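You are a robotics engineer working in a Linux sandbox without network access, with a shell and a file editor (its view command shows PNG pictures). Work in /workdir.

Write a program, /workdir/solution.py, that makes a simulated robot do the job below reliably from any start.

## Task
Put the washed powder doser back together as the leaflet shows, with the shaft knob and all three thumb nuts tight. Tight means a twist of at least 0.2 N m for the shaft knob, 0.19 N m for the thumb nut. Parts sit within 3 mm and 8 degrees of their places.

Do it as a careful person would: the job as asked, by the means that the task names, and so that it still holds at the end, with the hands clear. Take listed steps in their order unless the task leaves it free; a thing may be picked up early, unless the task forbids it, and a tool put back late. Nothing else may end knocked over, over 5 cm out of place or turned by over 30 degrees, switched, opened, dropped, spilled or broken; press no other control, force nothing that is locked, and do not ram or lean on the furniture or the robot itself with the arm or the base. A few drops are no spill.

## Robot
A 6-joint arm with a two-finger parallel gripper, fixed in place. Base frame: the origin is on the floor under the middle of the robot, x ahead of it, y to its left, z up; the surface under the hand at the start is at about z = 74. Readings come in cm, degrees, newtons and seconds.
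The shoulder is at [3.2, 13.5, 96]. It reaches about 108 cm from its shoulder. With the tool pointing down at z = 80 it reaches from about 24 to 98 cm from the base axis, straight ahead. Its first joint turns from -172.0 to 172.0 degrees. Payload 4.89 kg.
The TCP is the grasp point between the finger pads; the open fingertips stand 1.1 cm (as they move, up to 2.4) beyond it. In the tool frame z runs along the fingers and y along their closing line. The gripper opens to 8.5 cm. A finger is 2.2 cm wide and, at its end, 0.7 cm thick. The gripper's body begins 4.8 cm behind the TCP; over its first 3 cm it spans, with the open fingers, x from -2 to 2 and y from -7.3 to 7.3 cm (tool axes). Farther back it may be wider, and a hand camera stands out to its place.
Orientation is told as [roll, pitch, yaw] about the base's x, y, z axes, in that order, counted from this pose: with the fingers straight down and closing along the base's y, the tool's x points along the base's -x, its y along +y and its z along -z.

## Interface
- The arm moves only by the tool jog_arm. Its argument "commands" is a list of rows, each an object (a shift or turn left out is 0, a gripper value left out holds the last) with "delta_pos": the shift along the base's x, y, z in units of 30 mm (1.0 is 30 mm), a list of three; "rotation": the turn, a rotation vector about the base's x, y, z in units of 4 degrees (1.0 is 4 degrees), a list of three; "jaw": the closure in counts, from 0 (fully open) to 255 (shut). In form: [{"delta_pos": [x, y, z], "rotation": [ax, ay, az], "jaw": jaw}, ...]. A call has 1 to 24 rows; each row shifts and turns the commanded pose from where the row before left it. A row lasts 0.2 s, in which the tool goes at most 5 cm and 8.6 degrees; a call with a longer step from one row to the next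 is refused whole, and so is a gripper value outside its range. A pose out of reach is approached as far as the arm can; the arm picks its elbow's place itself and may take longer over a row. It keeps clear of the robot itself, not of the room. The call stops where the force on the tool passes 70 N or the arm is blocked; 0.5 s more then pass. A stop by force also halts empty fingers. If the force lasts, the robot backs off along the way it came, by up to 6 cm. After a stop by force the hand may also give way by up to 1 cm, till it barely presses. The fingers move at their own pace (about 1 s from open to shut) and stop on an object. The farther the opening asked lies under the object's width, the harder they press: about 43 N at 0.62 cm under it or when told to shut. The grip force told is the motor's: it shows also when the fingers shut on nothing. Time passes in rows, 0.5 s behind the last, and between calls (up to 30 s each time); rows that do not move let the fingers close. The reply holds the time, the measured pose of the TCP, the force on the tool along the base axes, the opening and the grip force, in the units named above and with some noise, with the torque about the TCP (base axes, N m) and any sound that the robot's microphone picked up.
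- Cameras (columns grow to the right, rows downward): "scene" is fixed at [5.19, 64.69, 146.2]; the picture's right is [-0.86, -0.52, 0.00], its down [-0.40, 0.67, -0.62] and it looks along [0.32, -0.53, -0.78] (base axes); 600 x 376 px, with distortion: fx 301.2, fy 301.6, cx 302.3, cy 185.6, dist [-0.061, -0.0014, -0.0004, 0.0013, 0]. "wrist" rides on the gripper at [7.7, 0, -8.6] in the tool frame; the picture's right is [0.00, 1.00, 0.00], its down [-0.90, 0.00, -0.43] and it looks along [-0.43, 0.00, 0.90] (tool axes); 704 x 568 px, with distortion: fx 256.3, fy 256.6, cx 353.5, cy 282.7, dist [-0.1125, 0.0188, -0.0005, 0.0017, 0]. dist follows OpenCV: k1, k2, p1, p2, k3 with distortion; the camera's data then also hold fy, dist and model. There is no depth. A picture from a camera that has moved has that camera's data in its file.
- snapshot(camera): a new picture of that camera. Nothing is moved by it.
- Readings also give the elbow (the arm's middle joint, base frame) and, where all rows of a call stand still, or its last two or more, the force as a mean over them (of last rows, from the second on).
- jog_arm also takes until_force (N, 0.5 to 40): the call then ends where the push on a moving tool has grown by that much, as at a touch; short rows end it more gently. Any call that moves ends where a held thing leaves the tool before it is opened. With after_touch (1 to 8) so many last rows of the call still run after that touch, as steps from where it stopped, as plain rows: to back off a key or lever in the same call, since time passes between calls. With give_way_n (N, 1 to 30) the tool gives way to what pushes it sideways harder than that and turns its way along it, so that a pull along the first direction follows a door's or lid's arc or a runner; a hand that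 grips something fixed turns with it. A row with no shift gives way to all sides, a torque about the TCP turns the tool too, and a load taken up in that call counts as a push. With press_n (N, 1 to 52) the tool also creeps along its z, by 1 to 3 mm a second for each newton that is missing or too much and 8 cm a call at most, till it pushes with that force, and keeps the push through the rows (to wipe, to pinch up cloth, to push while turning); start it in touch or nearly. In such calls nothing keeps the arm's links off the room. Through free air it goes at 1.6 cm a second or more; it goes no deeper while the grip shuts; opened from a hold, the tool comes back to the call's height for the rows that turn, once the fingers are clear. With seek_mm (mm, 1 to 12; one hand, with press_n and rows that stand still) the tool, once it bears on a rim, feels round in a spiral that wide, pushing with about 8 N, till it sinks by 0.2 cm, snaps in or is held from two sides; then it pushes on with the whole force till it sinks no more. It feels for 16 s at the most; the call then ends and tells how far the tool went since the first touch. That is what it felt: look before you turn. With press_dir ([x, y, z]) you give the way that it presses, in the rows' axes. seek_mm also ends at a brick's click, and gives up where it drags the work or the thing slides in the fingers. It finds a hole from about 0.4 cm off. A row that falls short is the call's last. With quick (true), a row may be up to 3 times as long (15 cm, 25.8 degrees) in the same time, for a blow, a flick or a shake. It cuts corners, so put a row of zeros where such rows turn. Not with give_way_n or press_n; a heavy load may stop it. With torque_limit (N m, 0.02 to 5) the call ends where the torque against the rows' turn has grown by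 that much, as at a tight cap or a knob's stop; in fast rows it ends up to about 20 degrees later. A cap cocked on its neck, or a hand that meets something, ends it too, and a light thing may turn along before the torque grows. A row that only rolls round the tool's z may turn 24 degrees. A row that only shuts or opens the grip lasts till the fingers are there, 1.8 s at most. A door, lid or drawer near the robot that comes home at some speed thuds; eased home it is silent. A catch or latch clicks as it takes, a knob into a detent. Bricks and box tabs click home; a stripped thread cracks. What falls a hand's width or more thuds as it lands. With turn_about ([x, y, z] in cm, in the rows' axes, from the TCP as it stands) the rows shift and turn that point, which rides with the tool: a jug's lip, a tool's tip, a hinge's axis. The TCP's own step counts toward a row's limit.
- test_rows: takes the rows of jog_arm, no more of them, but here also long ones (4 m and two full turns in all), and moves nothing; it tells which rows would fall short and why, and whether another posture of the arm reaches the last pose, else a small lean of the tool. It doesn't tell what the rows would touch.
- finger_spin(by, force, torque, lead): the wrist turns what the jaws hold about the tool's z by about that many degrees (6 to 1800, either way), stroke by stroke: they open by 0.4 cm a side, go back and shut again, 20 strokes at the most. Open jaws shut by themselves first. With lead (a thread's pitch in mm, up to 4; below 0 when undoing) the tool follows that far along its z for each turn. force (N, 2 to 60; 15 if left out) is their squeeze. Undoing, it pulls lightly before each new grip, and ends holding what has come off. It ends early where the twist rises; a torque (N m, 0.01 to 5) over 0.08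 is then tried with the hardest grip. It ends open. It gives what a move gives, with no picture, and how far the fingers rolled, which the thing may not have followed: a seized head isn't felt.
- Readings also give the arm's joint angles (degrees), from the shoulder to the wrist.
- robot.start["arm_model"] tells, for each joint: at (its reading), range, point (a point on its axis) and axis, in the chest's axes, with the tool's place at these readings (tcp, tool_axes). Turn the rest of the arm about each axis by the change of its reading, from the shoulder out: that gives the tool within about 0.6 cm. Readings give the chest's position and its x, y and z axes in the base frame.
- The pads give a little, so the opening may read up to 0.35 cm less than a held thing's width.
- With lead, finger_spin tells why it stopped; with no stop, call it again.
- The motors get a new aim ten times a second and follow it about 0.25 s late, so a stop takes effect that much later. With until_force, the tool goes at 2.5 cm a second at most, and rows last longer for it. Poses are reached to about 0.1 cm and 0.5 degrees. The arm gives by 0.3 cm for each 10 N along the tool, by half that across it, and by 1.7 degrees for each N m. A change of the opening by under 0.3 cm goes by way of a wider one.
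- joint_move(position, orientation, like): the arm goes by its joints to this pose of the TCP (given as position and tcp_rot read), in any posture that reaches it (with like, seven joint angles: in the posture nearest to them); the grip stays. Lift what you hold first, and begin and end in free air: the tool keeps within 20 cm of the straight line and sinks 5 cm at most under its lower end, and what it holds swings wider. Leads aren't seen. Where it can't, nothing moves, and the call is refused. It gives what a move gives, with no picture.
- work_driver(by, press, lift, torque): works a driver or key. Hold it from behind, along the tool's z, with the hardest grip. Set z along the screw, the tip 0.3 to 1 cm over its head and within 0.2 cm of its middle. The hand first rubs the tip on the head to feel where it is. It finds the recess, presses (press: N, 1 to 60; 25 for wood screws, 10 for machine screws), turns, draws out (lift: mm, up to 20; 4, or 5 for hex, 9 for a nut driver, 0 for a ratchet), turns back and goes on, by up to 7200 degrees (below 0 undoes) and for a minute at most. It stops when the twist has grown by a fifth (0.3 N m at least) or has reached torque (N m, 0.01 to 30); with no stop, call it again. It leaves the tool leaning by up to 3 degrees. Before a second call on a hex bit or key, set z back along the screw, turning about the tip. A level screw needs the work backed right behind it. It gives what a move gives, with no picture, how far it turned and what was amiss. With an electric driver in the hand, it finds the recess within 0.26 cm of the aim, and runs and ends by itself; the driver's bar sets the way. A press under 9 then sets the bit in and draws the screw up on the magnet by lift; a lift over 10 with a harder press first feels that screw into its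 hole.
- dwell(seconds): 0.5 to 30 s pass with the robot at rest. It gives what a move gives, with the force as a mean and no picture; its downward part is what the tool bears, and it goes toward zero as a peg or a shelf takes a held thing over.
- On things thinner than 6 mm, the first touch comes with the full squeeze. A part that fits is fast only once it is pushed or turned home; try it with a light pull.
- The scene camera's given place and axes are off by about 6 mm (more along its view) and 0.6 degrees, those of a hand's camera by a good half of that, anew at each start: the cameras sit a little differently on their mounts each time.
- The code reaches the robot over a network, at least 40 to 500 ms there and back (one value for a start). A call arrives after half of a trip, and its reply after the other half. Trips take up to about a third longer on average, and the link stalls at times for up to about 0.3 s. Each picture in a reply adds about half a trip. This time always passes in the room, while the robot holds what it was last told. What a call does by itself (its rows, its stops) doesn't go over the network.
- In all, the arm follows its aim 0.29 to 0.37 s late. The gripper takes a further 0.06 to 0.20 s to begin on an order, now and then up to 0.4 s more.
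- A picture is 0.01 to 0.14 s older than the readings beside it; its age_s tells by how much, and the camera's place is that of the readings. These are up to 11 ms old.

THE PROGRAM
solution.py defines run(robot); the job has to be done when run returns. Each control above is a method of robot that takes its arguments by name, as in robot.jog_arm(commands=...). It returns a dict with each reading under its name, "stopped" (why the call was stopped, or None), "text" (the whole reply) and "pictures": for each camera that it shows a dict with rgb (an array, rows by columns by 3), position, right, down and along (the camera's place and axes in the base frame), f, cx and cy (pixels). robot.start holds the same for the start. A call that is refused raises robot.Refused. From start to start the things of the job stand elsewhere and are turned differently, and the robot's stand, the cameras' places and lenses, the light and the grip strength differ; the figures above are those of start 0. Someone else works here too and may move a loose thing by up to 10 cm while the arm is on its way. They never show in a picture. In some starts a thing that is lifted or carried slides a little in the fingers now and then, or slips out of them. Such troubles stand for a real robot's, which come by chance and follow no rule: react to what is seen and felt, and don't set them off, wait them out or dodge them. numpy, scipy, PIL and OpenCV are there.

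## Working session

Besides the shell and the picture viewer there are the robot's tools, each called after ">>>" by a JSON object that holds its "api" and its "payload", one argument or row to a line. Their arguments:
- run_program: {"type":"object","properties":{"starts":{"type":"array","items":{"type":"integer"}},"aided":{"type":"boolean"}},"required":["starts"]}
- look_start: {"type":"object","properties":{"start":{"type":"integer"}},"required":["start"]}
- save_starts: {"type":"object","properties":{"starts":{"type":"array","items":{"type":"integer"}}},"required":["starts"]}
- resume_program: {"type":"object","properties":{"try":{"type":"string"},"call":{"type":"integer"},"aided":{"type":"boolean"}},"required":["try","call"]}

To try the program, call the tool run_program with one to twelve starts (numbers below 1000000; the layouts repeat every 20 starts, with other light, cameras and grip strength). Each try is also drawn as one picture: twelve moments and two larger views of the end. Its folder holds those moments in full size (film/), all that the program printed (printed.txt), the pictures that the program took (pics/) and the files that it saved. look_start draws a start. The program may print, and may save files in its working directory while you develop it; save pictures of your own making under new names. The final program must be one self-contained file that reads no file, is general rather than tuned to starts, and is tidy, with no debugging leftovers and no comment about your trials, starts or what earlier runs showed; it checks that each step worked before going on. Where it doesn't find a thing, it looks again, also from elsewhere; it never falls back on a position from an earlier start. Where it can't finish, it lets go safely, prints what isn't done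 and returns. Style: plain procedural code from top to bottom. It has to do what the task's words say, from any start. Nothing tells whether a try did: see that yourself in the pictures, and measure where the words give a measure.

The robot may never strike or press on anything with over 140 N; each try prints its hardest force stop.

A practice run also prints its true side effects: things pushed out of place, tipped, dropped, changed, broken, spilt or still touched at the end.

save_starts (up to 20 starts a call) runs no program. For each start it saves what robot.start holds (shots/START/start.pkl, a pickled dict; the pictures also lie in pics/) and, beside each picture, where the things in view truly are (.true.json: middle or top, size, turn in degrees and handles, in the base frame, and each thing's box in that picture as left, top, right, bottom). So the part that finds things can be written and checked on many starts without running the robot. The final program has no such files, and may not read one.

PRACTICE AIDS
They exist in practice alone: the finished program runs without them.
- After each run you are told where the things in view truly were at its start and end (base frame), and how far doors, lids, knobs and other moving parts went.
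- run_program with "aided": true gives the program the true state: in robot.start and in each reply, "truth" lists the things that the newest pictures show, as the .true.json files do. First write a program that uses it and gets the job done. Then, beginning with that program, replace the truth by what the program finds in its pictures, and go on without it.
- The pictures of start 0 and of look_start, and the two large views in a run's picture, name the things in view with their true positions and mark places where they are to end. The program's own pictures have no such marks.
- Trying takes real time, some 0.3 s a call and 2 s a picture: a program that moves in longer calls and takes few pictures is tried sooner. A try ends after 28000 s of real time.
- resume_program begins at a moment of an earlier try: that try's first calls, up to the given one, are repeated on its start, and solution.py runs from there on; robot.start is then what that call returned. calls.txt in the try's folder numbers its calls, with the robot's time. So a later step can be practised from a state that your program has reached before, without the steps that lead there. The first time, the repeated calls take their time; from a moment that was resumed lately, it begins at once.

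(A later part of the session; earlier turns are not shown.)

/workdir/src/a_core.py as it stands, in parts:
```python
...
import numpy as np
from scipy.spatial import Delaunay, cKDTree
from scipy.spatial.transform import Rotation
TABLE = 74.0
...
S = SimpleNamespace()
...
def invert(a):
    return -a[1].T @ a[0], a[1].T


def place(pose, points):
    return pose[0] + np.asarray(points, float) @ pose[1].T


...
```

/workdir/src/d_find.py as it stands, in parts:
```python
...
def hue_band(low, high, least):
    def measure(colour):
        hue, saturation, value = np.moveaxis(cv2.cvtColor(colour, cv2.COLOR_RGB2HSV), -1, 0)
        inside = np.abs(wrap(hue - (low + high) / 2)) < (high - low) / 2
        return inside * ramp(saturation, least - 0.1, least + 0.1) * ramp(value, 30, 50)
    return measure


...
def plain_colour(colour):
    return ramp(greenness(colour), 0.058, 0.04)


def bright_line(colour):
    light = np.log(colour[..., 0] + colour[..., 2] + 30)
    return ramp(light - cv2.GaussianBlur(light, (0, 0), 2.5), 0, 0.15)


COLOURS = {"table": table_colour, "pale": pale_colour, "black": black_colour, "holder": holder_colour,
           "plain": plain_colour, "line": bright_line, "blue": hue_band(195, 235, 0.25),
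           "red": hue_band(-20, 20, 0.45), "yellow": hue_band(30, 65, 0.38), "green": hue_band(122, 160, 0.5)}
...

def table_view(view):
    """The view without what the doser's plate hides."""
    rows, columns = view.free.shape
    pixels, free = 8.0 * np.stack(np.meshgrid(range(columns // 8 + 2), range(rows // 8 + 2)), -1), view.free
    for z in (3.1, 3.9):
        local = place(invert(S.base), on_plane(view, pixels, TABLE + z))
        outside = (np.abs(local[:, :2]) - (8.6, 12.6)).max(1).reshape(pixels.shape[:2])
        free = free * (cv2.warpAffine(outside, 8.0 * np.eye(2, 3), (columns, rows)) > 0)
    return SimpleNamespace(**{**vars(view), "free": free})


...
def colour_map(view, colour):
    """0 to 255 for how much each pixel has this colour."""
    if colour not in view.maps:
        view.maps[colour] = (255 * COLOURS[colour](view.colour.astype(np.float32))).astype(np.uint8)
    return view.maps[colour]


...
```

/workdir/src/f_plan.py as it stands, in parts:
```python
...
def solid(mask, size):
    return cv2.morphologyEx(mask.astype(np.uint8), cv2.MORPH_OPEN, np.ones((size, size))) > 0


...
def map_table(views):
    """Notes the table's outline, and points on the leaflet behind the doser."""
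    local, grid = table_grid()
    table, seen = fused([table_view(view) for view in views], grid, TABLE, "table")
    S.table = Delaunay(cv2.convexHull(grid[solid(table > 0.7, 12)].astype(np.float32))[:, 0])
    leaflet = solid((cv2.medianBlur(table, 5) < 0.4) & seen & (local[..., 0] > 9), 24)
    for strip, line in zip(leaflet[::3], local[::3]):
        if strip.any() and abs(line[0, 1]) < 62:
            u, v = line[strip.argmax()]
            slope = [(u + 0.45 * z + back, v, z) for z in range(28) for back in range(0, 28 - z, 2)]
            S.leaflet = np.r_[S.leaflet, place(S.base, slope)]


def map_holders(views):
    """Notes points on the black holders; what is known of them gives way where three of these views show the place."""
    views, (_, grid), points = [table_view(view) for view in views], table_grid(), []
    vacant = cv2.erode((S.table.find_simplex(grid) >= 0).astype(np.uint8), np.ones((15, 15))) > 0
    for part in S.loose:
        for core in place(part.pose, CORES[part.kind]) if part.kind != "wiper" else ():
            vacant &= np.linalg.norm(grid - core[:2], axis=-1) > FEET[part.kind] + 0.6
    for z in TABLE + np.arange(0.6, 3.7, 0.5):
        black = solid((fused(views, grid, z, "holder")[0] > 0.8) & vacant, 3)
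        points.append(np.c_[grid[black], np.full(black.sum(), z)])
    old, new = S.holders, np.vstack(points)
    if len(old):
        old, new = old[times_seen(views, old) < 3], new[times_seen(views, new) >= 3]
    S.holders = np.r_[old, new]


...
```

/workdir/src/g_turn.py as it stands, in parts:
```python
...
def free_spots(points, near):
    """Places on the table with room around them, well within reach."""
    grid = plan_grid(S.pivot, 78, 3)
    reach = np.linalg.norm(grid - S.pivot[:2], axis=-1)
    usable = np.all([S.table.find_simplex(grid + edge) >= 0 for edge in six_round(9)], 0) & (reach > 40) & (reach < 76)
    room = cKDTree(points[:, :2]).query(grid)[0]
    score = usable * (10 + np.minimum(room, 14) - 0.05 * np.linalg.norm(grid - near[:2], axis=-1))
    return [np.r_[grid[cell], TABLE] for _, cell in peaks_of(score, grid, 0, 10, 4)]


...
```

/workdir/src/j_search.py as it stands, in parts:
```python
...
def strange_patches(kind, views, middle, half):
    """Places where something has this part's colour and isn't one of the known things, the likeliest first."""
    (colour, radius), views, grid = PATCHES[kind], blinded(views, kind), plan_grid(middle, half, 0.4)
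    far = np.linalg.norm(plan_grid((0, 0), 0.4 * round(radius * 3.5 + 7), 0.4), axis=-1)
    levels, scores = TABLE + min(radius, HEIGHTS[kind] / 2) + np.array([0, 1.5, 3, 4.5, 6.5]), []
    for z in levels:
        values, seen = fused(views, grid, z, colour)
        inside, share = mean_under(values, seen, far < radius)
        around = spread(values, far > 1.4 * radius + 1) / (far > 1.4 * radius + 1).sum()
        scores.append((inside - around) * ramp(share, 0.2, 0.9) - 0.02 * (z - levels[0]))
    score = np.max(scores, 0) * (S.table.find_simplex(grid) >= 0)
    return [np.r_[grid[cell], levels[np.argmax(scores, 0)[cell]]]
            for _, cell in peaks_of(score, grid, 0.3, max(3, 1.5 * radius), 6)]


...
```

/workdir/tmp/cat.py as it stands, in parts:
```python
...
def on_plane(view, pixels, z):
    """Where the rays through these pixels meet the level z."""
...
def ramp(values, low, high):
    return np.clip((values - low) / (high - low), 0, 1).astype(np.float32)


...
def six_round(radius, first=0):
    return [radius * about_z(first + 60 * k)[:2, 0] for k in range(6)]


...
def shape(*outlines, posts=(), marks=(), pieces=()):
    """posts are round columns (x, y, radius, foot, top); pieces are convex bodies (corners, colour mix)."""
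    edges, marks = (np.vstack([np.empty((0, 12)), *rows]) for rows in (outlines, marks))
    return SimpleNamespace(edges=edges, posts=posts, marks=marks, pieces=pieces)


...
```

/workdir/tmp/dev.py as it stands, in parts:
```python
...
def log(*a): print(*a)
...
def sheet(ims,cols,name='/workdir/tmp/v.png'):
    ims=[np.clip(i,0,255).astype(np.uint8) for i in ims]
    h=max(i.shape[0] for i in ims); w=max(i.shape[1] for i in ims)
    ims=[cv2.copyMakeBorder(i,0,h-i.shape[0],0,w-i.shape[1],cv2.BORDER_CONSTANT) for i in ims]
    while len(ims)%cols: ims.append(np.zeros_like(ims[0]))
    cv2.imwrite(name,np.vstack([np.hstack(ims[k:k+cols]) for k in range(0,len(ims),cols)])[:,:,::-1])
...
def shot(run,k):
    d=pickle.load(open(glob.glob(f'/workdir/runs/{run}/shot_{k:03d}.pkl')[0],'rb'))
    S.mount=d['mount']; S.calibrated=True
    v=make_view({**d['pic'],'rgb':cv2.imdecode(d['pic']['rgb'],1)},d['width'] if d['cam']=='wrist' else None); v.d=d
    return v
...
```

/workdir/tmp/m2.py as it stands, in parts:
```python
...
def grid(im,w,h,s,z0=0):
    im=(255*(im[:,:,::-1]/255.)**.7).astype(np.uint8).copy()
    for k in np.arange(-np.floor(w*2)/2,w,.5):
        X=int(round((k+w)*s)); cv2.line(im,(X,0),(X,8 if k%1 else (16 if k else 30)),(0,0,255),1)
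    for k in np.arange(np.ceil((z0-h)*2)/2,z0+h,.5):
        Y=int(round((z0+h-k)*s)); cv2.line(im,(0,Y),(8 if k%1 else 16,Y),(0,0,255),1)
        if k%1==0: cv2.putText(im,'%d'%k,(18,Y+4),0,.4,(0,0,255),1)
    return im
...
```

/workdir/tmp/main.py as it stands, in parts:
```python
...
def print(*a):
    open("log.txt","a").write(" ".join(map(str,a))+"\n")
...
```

View /workdir/tmp/v.png

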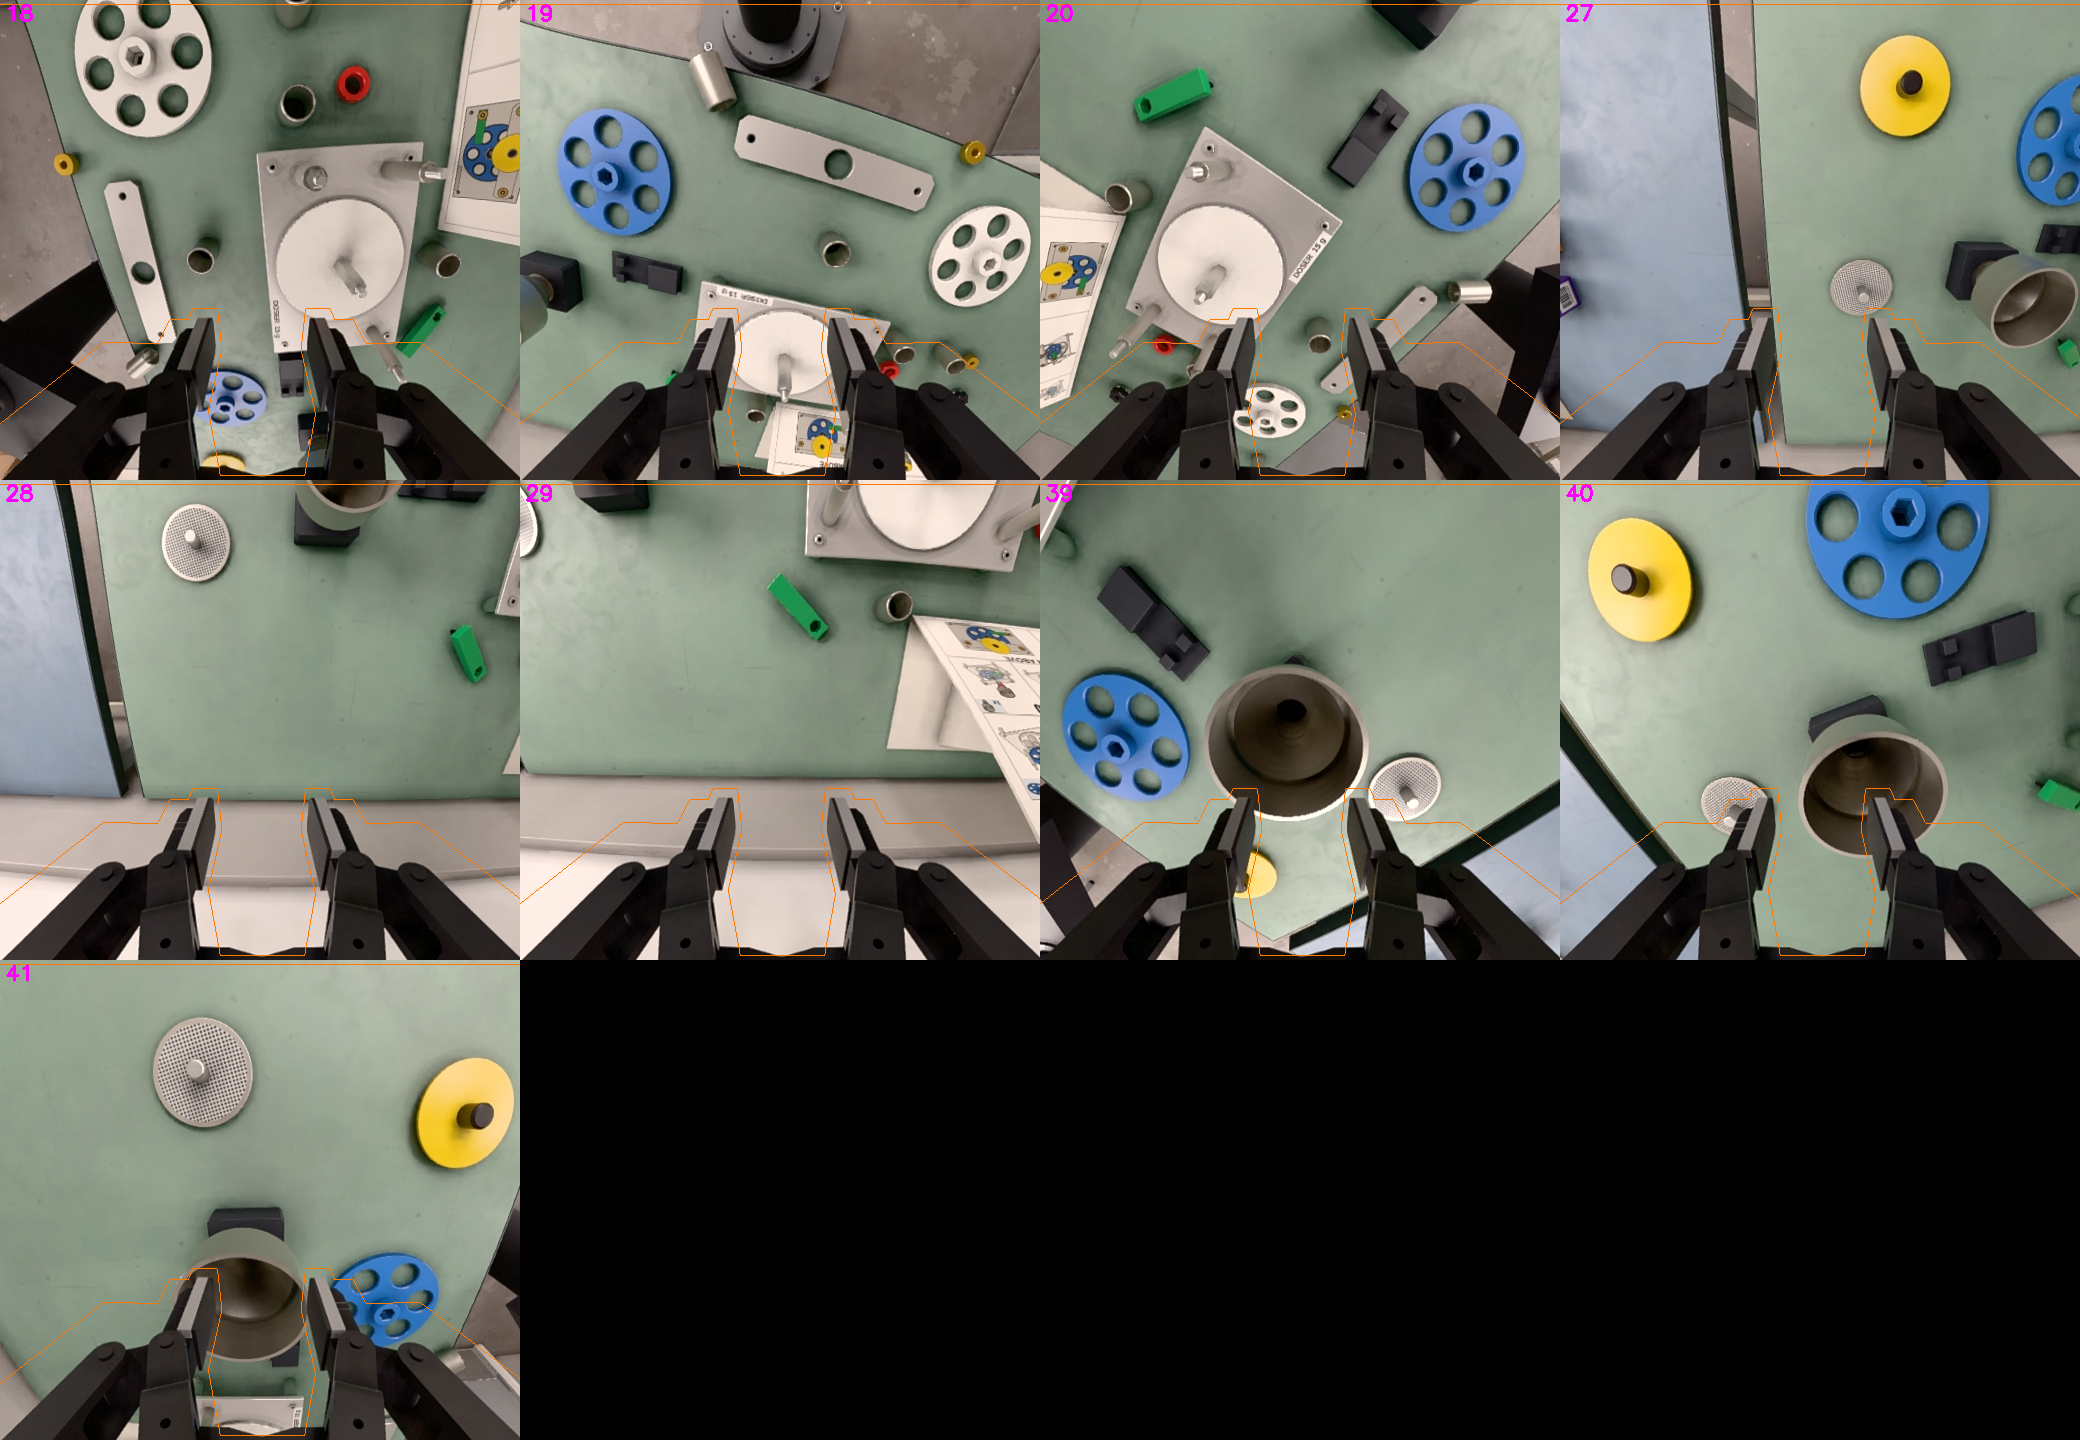

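```bash
cd /workdir; f(){ awk -v a=$2 -v b=$3 '{n=substr($1,2)+0; if(n>=a&&n<=b)print}' runs/015_start$1/log.txt | grep -v -E "steady|CHECK" | cut -c1-170; echo; }; f 1 158 217; f 16 186 217; f 16 245 256; f 10 223 234; f 1 252 271; f 16 100 117
```

```text
[166 t469 p65] remeasure wiper [0.02 0.07 0.02] [ 5.1  0.7 -1.1] 0.95
[168 t471 p66] remeasure wiper [-0.   -0.01  0.01] [-1.3 -0.3  0.3] 0.95
[170 t474 p66] down [-0.01 -0.21  0.02] [-1.1  0.1 -0.1]
[172 t477 p66] shut 2.23 33.5 [-0.01 -0.21  0.02] [ 0.2 -0.4 -0.1]
[173 t477 p67] grip [0.07 0.14 0.01] [-0.3 -0.1  0.1]
[174 t480 p67] HITCH in toss wiper it slipped out of the fingers
[182 t496 p70] recognise wiper [ 61.5 -49.7  74. ] -> [ 61.6 -49.6  76.2] tilt 166 0.89
[189 t523 p73] recognise wiper [ 61.6 -49.6  76.2] -> [ 61.6 -49.6  76.3] tilt 166 0.9
[189 t523 p73] missed {}
[189 t523 p73] NOW wiper [ 61.61 -49.55  76.27] tilt 166 {'centre': [61.4, -49.6, 75.1], 'size': [8.7, 2.2, 2.4], 'tilt': 13}
[189 t523 p73] detour -0.56
[189 t523 p73] take wiper [ 61.6 -49.6  76.3] tilt 166 grip [-2.2  -0.18 -1.45] 2.3 lean 13
[198 t573 p76] remeasure wiper [ 0.   -0.06 -0.06] [ 7.  -0.5 -1.3] 0.83
[200 t575 p77] remeasure wiper [ 0.03 -0.03 -0.03] [ 1.1  0.  -0.3] 0.86
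[202 t578 p77] down [ 0.07 -0.1  -0.06] [-0.5 -0.8  0.5]
[204 t580 p77] shut 2.22 33.8 [ 0.07 -0.1  -0.07] [ 0.  -0.5  0. ]
[205 t580 p78] grip [-0.06 -0.09  0.06] [-0.1  0.2 -0.1]
[209 t592 p78] laid wiper [ 51.  -60.   75.3] tilt 175 [ 0.03 -0.16  1.03] 2.21
[217 t611 p81] recognise wiper [ 51.  -60.   75.3] -> [ 51.  -60.4  75. ] tilt 13 0.92
[217 t611 p81] NOW wiper [ 50.96 -60.35  75.03] tilt 13 {'centre': [51.0, -60.4, 75.1], 'size': [8.7, 2.2, 2.4], 'tilt': 13}
[217 t611 p81] RESULT wiper standing 0
[217 t611 p81] take sleeve [ 74.  -10.5  74. ] tilt 0 grip [ 0.   -0.    5.64] 3.2 lean 0

[194 t523 p69] remeasure wiper [-0.02  0.1  -0.04] [3.8 0.3 0.9] 0.98
[196 t525 p70] remeasure wiper [ 0.05 -0.06 -0.07] [-4.2 -1.3 -1.1] 0.99
[198 t529 p70] down [ 0.03 -0.1   0.01] [0.1 0.5 0.7]
[200 t532 p70] shut 2.2 22.0 [ 0.03 -0.11  0.02] [0.9 0.2 0.8]
[201 t532 p71] grip [-0.04 -0.16  0.01] [0.2 0.2 0.3]
[202 t534 p71] HITCH in toss wiper it slipped out of the fingers
[210 t551 p74] recognise wiper [ 38.  -11.2  74. ] -> [ 37.8 -10.9  75.4] tilt 178 0.94
[217 t580 p77] recognise wiper [ 37.8 -10.9  75.4] -> [ 37.9 -10.9  75.2] tilt 179 0.91
[217 t580 p77] missed {}
[217 t580 p77] NOW wiper [ 37.87 -10.9   75.23] tilt 179 {'centre': [37.9, -10.9, 75.2], 'size': [8.7, 2.2, 2.4], 'tilt': 180}
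[217 t580 p77] detour -inf
[217 t580 p77] RESULT wiper no grip
[217 t580 p77] take sleeve [78.4  1.4 74. ] tilt 0 grip [ 0.   -0.    5.64] 3.2 lean 0

[247 t686 p87] remeasure nut [ 0.01 -0.01  0.  ] [ 0.  0. -0.] 0.76
[249 t688 p88] remeasure nut [-0.06  0.02  0.  ] [ 0.  0. -0.] 0.93
[251 t692 p88] down [ 0.05 -0.13 -0.06] [-0.3  0.  -1. ]
[253 t695 p88] shut 2.49 21.9 [ 0.05 -0.11 -0.03] [ 0.1 -0.2  1. ]
[254 t695 p89] remeasure nut [-0.01 -0.14  0.  ] [ 0.  0. -0.] 1.0
[254 t695 p89] grip [ 0.01  0.01 -0.01] [-0.1  0.1 -0.2]
[255 t698 p89] HITCH in toss nut it slipped out of the fingers

[225 t664 p77] remeasure nut [ 0.08 -0.02  0.  ] [ 0.  0. -0.] 0.83
[227 t667 p78] remeasure nut [-0.04  0.03  0.  ] [ 0.  0. -0.] 0.97
[229 t671 p78] down [-0.07  0.05 -0.08] [ 0.4  0.1 -0.4]
[231 t674 p78] shut 2.51 26.6 [-0.04  0.16 -0.06] [0.1 0.2 0.8]
[232 t674 p79] remeasure nut [0.08 0.14 0.  ] [ 0.  0. -0.] 1.0
[232 t674 p79] grip [-0.1   0.04 -0.09] [-0.2  0.2 -0.1]
[233 t677 p79] HITCH in toss nut it slipped out of the fingers

[260 t747 p96] remeasure sleeve [0.02 0.02 0.07] [ 2.6 -0.9  0.6] 0.68
[262 t749 p97] remeasure sleeve [ 0.01 -0.02 -0.02] [-0.1  1.1 -0.4] 0.73
[264 t753 p97] down [ 0.14 -0.01  0.11] [ 0.4  0.2 -0.7]
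[266 t755 p97] shut 3.09 34.1 [ 0.14 -0.02  0.12] [0.4 0.2 0.8]
[267 t755 p98] grip [-0.11  0.05 -0.08] [-0.2 -0.  -0.2]
[270 t766 p98] HITCH sleeve the arm was stopped in row 11: the held thing left the tool; the commanded pose is now the measured one [79.3 -0.2 81.7] 0.01

[107 t301 p40] remeasure sleeve [ 0.04  0.04 -0.04] [-4.8 -2.1 -0.1] 0.7
[109 t303 p41] remeasure sleeve [-0.    0.01 -0.16] [-1.5  1.1  0. ] 0.64
[111 t307 p41] down [ 0.05  0.14 -0.06] [-0.7 -0.1  1.2]
[113 t310 p41] shut 3.17 21.8 [0.03 0.14 0.08] [-0.7  0.5  1.9]
[114 t310 p42] grip [-0.07 -0.03 -0.06] [-0.2  0.1  0.3]
[116 t318 p42] HITCH sleeve the arm was stopped in row 22: the held thing left the tool; the commanded pose is now the measured one [ 80.8 -29.9  93.4] 0.0
```

```bash
cd /workdir; g(){ awk -v a=$2 -v b=$3 '{if($1>=a&&$1<=b)print}' runs/015_start$1/trace.txt | sed -e 's/joint angles.*chest axes[^|]*//' | cut -c1-400; echo; }; g 1 170 174; g 16 199 202;  g 16 252 255; g 1 267 270
```

```text
170 jog_arm 4 {'until_force': 6} time_s: 474.5 | position: [61.36, -50.15, 77.4] | tcp_rot: [1.3, 13.2, 2.1] | ft_force: [-1.1, 0.1, -0.1] | wrist_torque: [-0.01, 0.02, -0.01] | width: 3.11 | finger_force: 0.0 | 
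171 jog_arm 1 {} time_s: 475.8 | position: [61.36, -50.15, 77.4] | tcp_rot: [1.3, 13.2, 2.1] | ft_force: [-0.4, 0.4, 0.4] | mean force: [-0.07, 0.07, 0.31] | wrist_torque: [0.03, -0.01, 0.01] | width: 2.23 | finger_force: 33.6 | 
172 jog_arm 2 {} time_s: 476.9 | position: [61.36, -50.15, 77.4] | tcp_rot: [1.3, 13.2, 2.0] | ft_force: [0.2, -0.4, -0.1] | mean force: [0.06, -0.04, 0.11] | wrist_torque: [-0.01, 0.03, -0.02] | width: 2.23 | finger_force: 33.5 | 
173 snapshot 0 {'camera': 'wrist'} taken
174 jog_arm 7 {'until_force': 15} time_s: 479.5 | position: [61.4, -50.13, 80.83] | tcp_rot: [1.3, 13.2, 2.0] | ft_force: [0.3, 0.3, -0.7] | wrist_torque: [-0.02, -0.02, -0.03] | width: 0.0 | finger_force: 26.5 | | stopped in row 7: the held thing left the tool; the commanded pose is now the measured one

199 jog_arm 1 {} time_s: 530.3 | position: [38.45, -14.47, 77.59] | tcp_rot: [0.7, -13.4, 13.2] | ft_force: [-0.2, -0.1, 1.0] | mean force: [-0.19, 0.18, 0.33] | wrist_torque: [-0.01, 0.04, 0.0] | width: 2.2 | finger_force: 22.1 | 
200 jog_arm 2 {} time_s: 531.6 | position: [38.45, -14.47, 77.59] | tcp_rot: [0.7, -13.4, 13.2] | ft_force: [0.9, 0.2, 0.8] | mean force: [0.06, -0.16, 0.15] | wrist_torque: [0.0, -0.01, 0.01] | width: 2.2 | finger_force: 22.0 | 
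201 snapshot 0 {'camera': 'wrist'} taken
202 jog_arm 7 {'until_force': 15} time_s: 534.2 | position: [38.39, -14.36, 81.04] | tcp_rot: [0.7, -13.4, 13.2] | ft_force: [0.1, -0.5, 0.2] | wrist_torque: [-0.02, -0.01, -0.02] | width: 0.0 | finger_force: 16.7 | 

252 jog_arm 1 {} time_s: 693.7 | position: [88.07, 13.28, 76.82] | tcp_rot: [-0.1, -0.1, -7.1] | ft_force: [-1.0, 0.0, -0.2] | mean force: [0.03, 0.19, 0.18] | wrist_torque: [0.0, 0.0, 0.01] | width: 2.49 | finger_force: 21.8 | 
253 jog_arm 2 {} time_s: 694.9 | position: [88.07, 13.28, 76.82] | tcp_rot: [-0.1, -0.1, -7.2] | ft_force: [0.1, -0.2, 1.0] | mean force: [-0.07, 0.21, 0.39] | wrist_torque: [0.01, 0.02, 0.01] | width: 2.49 | finger_force: 21.9 | 
254 snapshot 0 {'camera': 'wrist'} taken
255 jog_arm 7 {'until_force': 15} time_s: 697.7 | position: [88.01, 13.37, 80.31] | tcp_rot: [-0.1, -0.1, -7.2] | ft_force: [0.1, 0.4, -0.4] | wrist_torque: [-0.02, -0.01, -0.01] | width: 0.01 | finger_force: 10.1 | 

267 snapshot 0 {'camera': 'wrist'} taken
268 jog_arm 7 {'until_force': 15} time_s: 757.4 | position: [71.34, -3.54, 80.89] | tcp_rot: [2.4, 51.3, 62.5] | ft_force: [-0.3, -0.2, -1.1] | wrist_torque: [0.05, -0.02, 0.03] | width: 3.09 | finger_force: 33.8 | 
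269 jog_arm 24 {} time_s: 762.9 | position: [78.45, -0.43, 94.59] | tcp_rot: [0.1, -25.2, 6.7] | ft_force: [0.4, -0.2, 0.0] | wrist_torque: [0.01, 0.0, 0.03] | width: 3.09 | finger_force: 33.6 | 
270 jog_arm 11 {} time_s: 766.0 | position: [79.31, -0.25, 81.7] | tcp_rot: [-0.1, -33.9, 0.4] | ft_force: [-0.1, -0.1, -0.2] | mean force: [0.38, 0.15, -0.08] | wrist_torque: [0.0, 0.0, 0.0] | width: 0.01 | finger_force: 22.8 | | stopped in row 11: the held thing left the tool; the commanded pose is now the measured one
```

```bash
cd /workdir; cp -r src old/src_3; python3 - <<'EOF'
import re
def sub(f,a,b,n=1):
    s=open('src/'+f).read(); assert s.count(a)>=1,(f,a); open('src/'+f,'w').write(s.replace(a,b) if n==0 else s.replace(a,b,n))
sub('d_find.py','''def table_view(view):
    """The view without what the doser's plate hides."""
    rows, columns = view.free.shape
    pixels, free = 8.0 * np.stack(np.meshgrid(range(columns // 8 + 2), range(rows // 8 + 2)), -1), view.free
    for z in (3.1, 3.9):
        local = place(invert(S.base), on_plane(view, pixels, TABLE + z))
        outside = (np.abs(local[:, :2]) - (8.6, 12.6)).max(1).reshape(pixels.shape[:2])
        free = free * (cv2.warpAffine(outside, 8.0 * np.eye(2, 3), (columns, rows)) > 0)
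    return SimpleNamespace(**{**vars(view), "free": free})
''','''def restricted(view, z, inside):
    """The part of the view that shows the points of the level z for which inside is above 0."""
    rows, columns = view.free.shape
    pixels = 8.0 * np.stack(np.meshgrid(range(columns // 8 + 2), range(rows // 8 + 2)), -1)
    depth = inside(on_plane(view, pixels, z)).reshape(pixels.shape[:2])
    free = view.free * (cv2.warpAffine(depth, 8.0 * np.eye(2, 3), (columns, rows)) > 0)
    return SimpleNamespace(**{**vars(view), "free": free})


def off_plate(points):
    return (np.abs(place(invert(S.base), points)[:, :2]) - (8.6, 12.6)).max(1)


def on_table(points):
    """How far inside the table's outline these points are."""
    return -(points[..., :2] @ S.outline[:, :2].T + S.outline[:, 2]).max(-1)


def table_view(view):
    """The view without what the doser's plate hides."""
    return restricted(restricted(view, TABLE + 3.1, off_plate), TABLE + 3.9, off_plate)
''')
sub('a_core.py','from scipy.spatial import Delaunay, cKDTree','from scipy.spatial import ConvexHull, cKDTree')
sub('f_plan.py','S.table = Delaunay(cv2.convexHull(grid[solid(table > 0.7, 12)].astype(np.float32))[:, 0])','S.outline = ConvexHull(grid[solid(table > 0.7, 12)]).equations')
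sub('f_plan.py','vacant = cv2.erode((S.table.find_simplex(grid) >= 0).astype(np.uint8), np.ones((15, 15))) > 0','vacant = on_table(grid) > 3')
sub('g_turn.py','usable = np.all([S.table.find_simplex(grid + edge) >= 0 for edge in six_round(9)], 0) & (reach > 40) & (reach < 76)','usable = (on_table(grid) > 12) & (reach > 40) & (reach < 76)')
sub('j_search.py','score = np.max(scores, 0) * (S.table.find_simplex(grid) >= 0)','score = np.max(scores, 0) * (on_table(grid) > -1)')
EOF
cat >> tmp/dev.py <<'EOF'
_state=state
def state(run,k=-1):
    if hasattr(S,'table'): del S.table
    _state(run,k)
    if hasattr(S,'table'): S.outline=ConvexHull(S.table.points).equations
_up=upgrade
def upgrade():
    _up()
    if hasattr(S,'table'): S.outline=ConvexHull(S.table.points).equations
S.rng=np.random.default_rng(0); S.hitches=0
EOF
cat tmp/t22.py; python3 tmp/show.py 015_start1 97 98 99 100 101 015_start16 41 42 015_start1 178; ls runs/015_start1 | grep state
```

```text
exec(open('/workdir/tmp/dev.py').read()); exec(open('/workdir/tmp/cases.py').read())
C=cases()
ids=list(map(int,sys.argv[1:])) or range(len(C))
for i in ids:
    c=C[i]; kind=c['kind']; t=c['t']
    f=max([g for g in glob.glob(f"runs/{c['run']}/state_*.pkl") if int(g.split('_')[-1][:-4])<c['call']],key=lambda g:int(g.split('_')[-1][:-4]))
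    vars(S).update(pickle.load(open(f,'rb'))); S.held=None; upgrade()
    vs=[shot(c['run'],c['first']+k) for k in range(6)]
    calls=[]
    def views_around(point,h,sides=None):
        calls.append(point); return vs[3:] if apart(point,t['centre'])<5 else vs[:3]
    L=[]; log=lambda *a: L.append(' '.join(map(str,a)))
    [S.loose.append(SimpleNamespace(kind=k,pose=level_pose(0,900,74),slack=FREE)) for k in []]; forget_moved(vs[:3]); L.clear(); n=len(S.loose); t0=time.time(); hunt(kind,vs[:3],np.array(c['focus']),50)
    new=sorted(S.loose[n:],key=lambda p:apart(middle_of(p),t['centre']))
    r=[((middle_of(p)-t['centre']).round(2),round(tilt_of(p.pose[1])),p.slack==FREE) for p in new]
    ok=len(new)>=1 and np.abs(r[0][0]).max()<.3 and (abs(r[0][1]-t['tilt'])<8 or kind in EITHER_WAY_UP and abs(180-r[0][1]-t['tilt'])<8)
    print(i,kind,t['tilt'],'OK' if ok else 'BAD',r,[l.split()[-1] for l in L],len(calls),f'{time.time()-t0:.1f}s',flush=True)
    if not ok: print('    true',t['centre'],'focus',c['focus'],*L,sep='\n      ')
state_123.pkl
state_189.pkl
state_251.pkl
state_29.pkl
state_376.pkl
state_467.pkl
state_518.pkl
state_569.pkl
state_620.pkl
state_95.pkl
```

View /workdir/tmp/v.png

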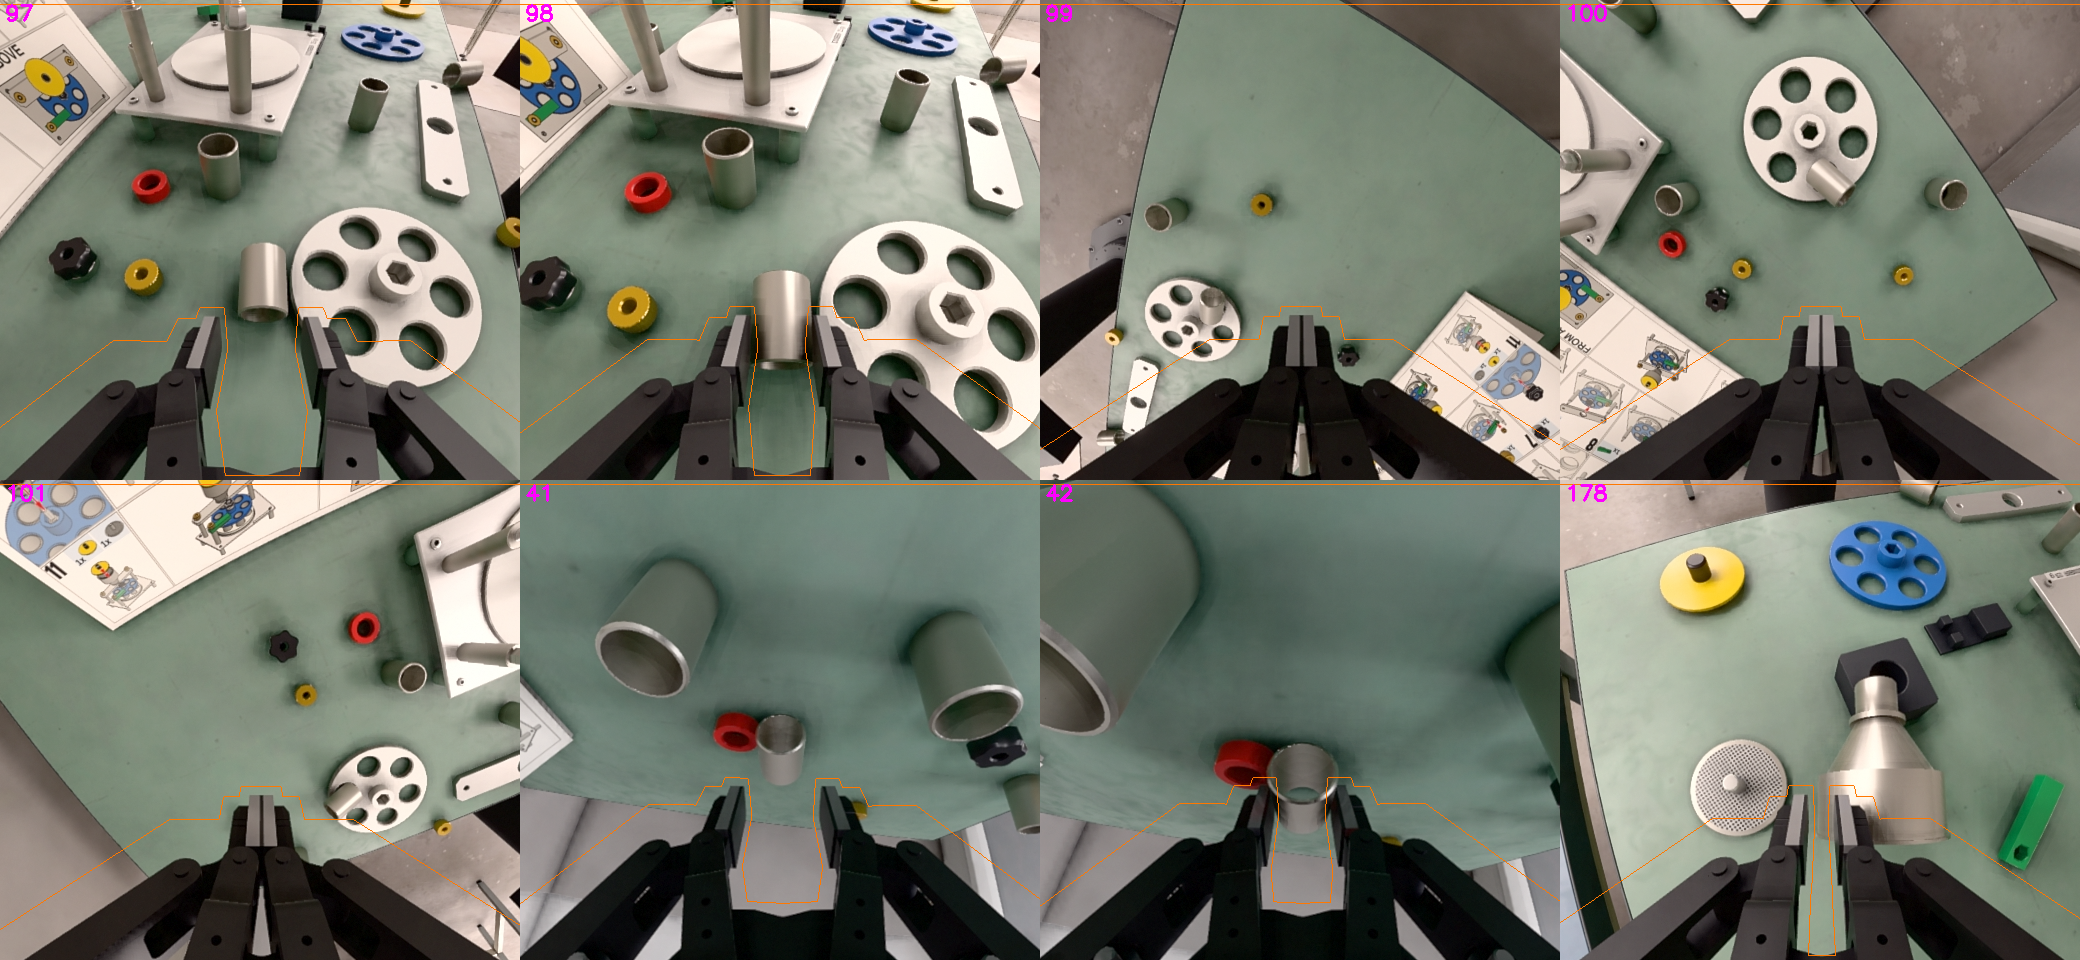

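```bash
cd /workdir; python3 - <<'EOF'
def sub(f,a,b,n=1):
    s=open('src/'+f).read(); assert s.count(a)>=1,(f,a); open('src/'+f,'w').write(s.replace(a,b) if n==0 else s.replace(a,b,n))
sub('d_find.py','''def bright_line(colour):''','''def dim_colour(colour):
    light = np.log(colour.sum(-1) + 30)
    return plain_colour(colour) * ramp(cv2.morphologyEx(light, cv2.MORPH_BLACKHAT, np.ones((45, 45))), 0.12, 0.3)


def bright_line(colour):''')
sub('d_find.py','''"plain": plain_colour, "line": bright_line, "blue": hue_band(195, 235, 0.25),''','''"plain": plain_colour, "dim": dim_colour, "line": bright_line, "blue": hue_band(195, 235, 0.25),''')
EOF
cat > tmp/t30.py <<'EOF'
exec(open('/workdir/tmp/dev.py').read())
state('015_start1',3); print([p.kind for p in S.loose])
ims=[]
for k in (99,100,101,18,19,20):
    v=shot('015_start1',k); ims+=[v.image[:,92:612], np.dstack([colour_map(v,'dim')]*3)[:,92:612]]
sheet(ims,4)
EOF
python3 tmp/t30.py
```

```text
['lid', 'blue disc', 'white disc', 'screen', 'bridge', 'ring', 'nut', 'nut', 'sleeve', 'sleeve', 'sleeve', 'sleeve', 'hopper', 'sleeve', 'nut', 'sleeve', 'knob', 'wiper']
```

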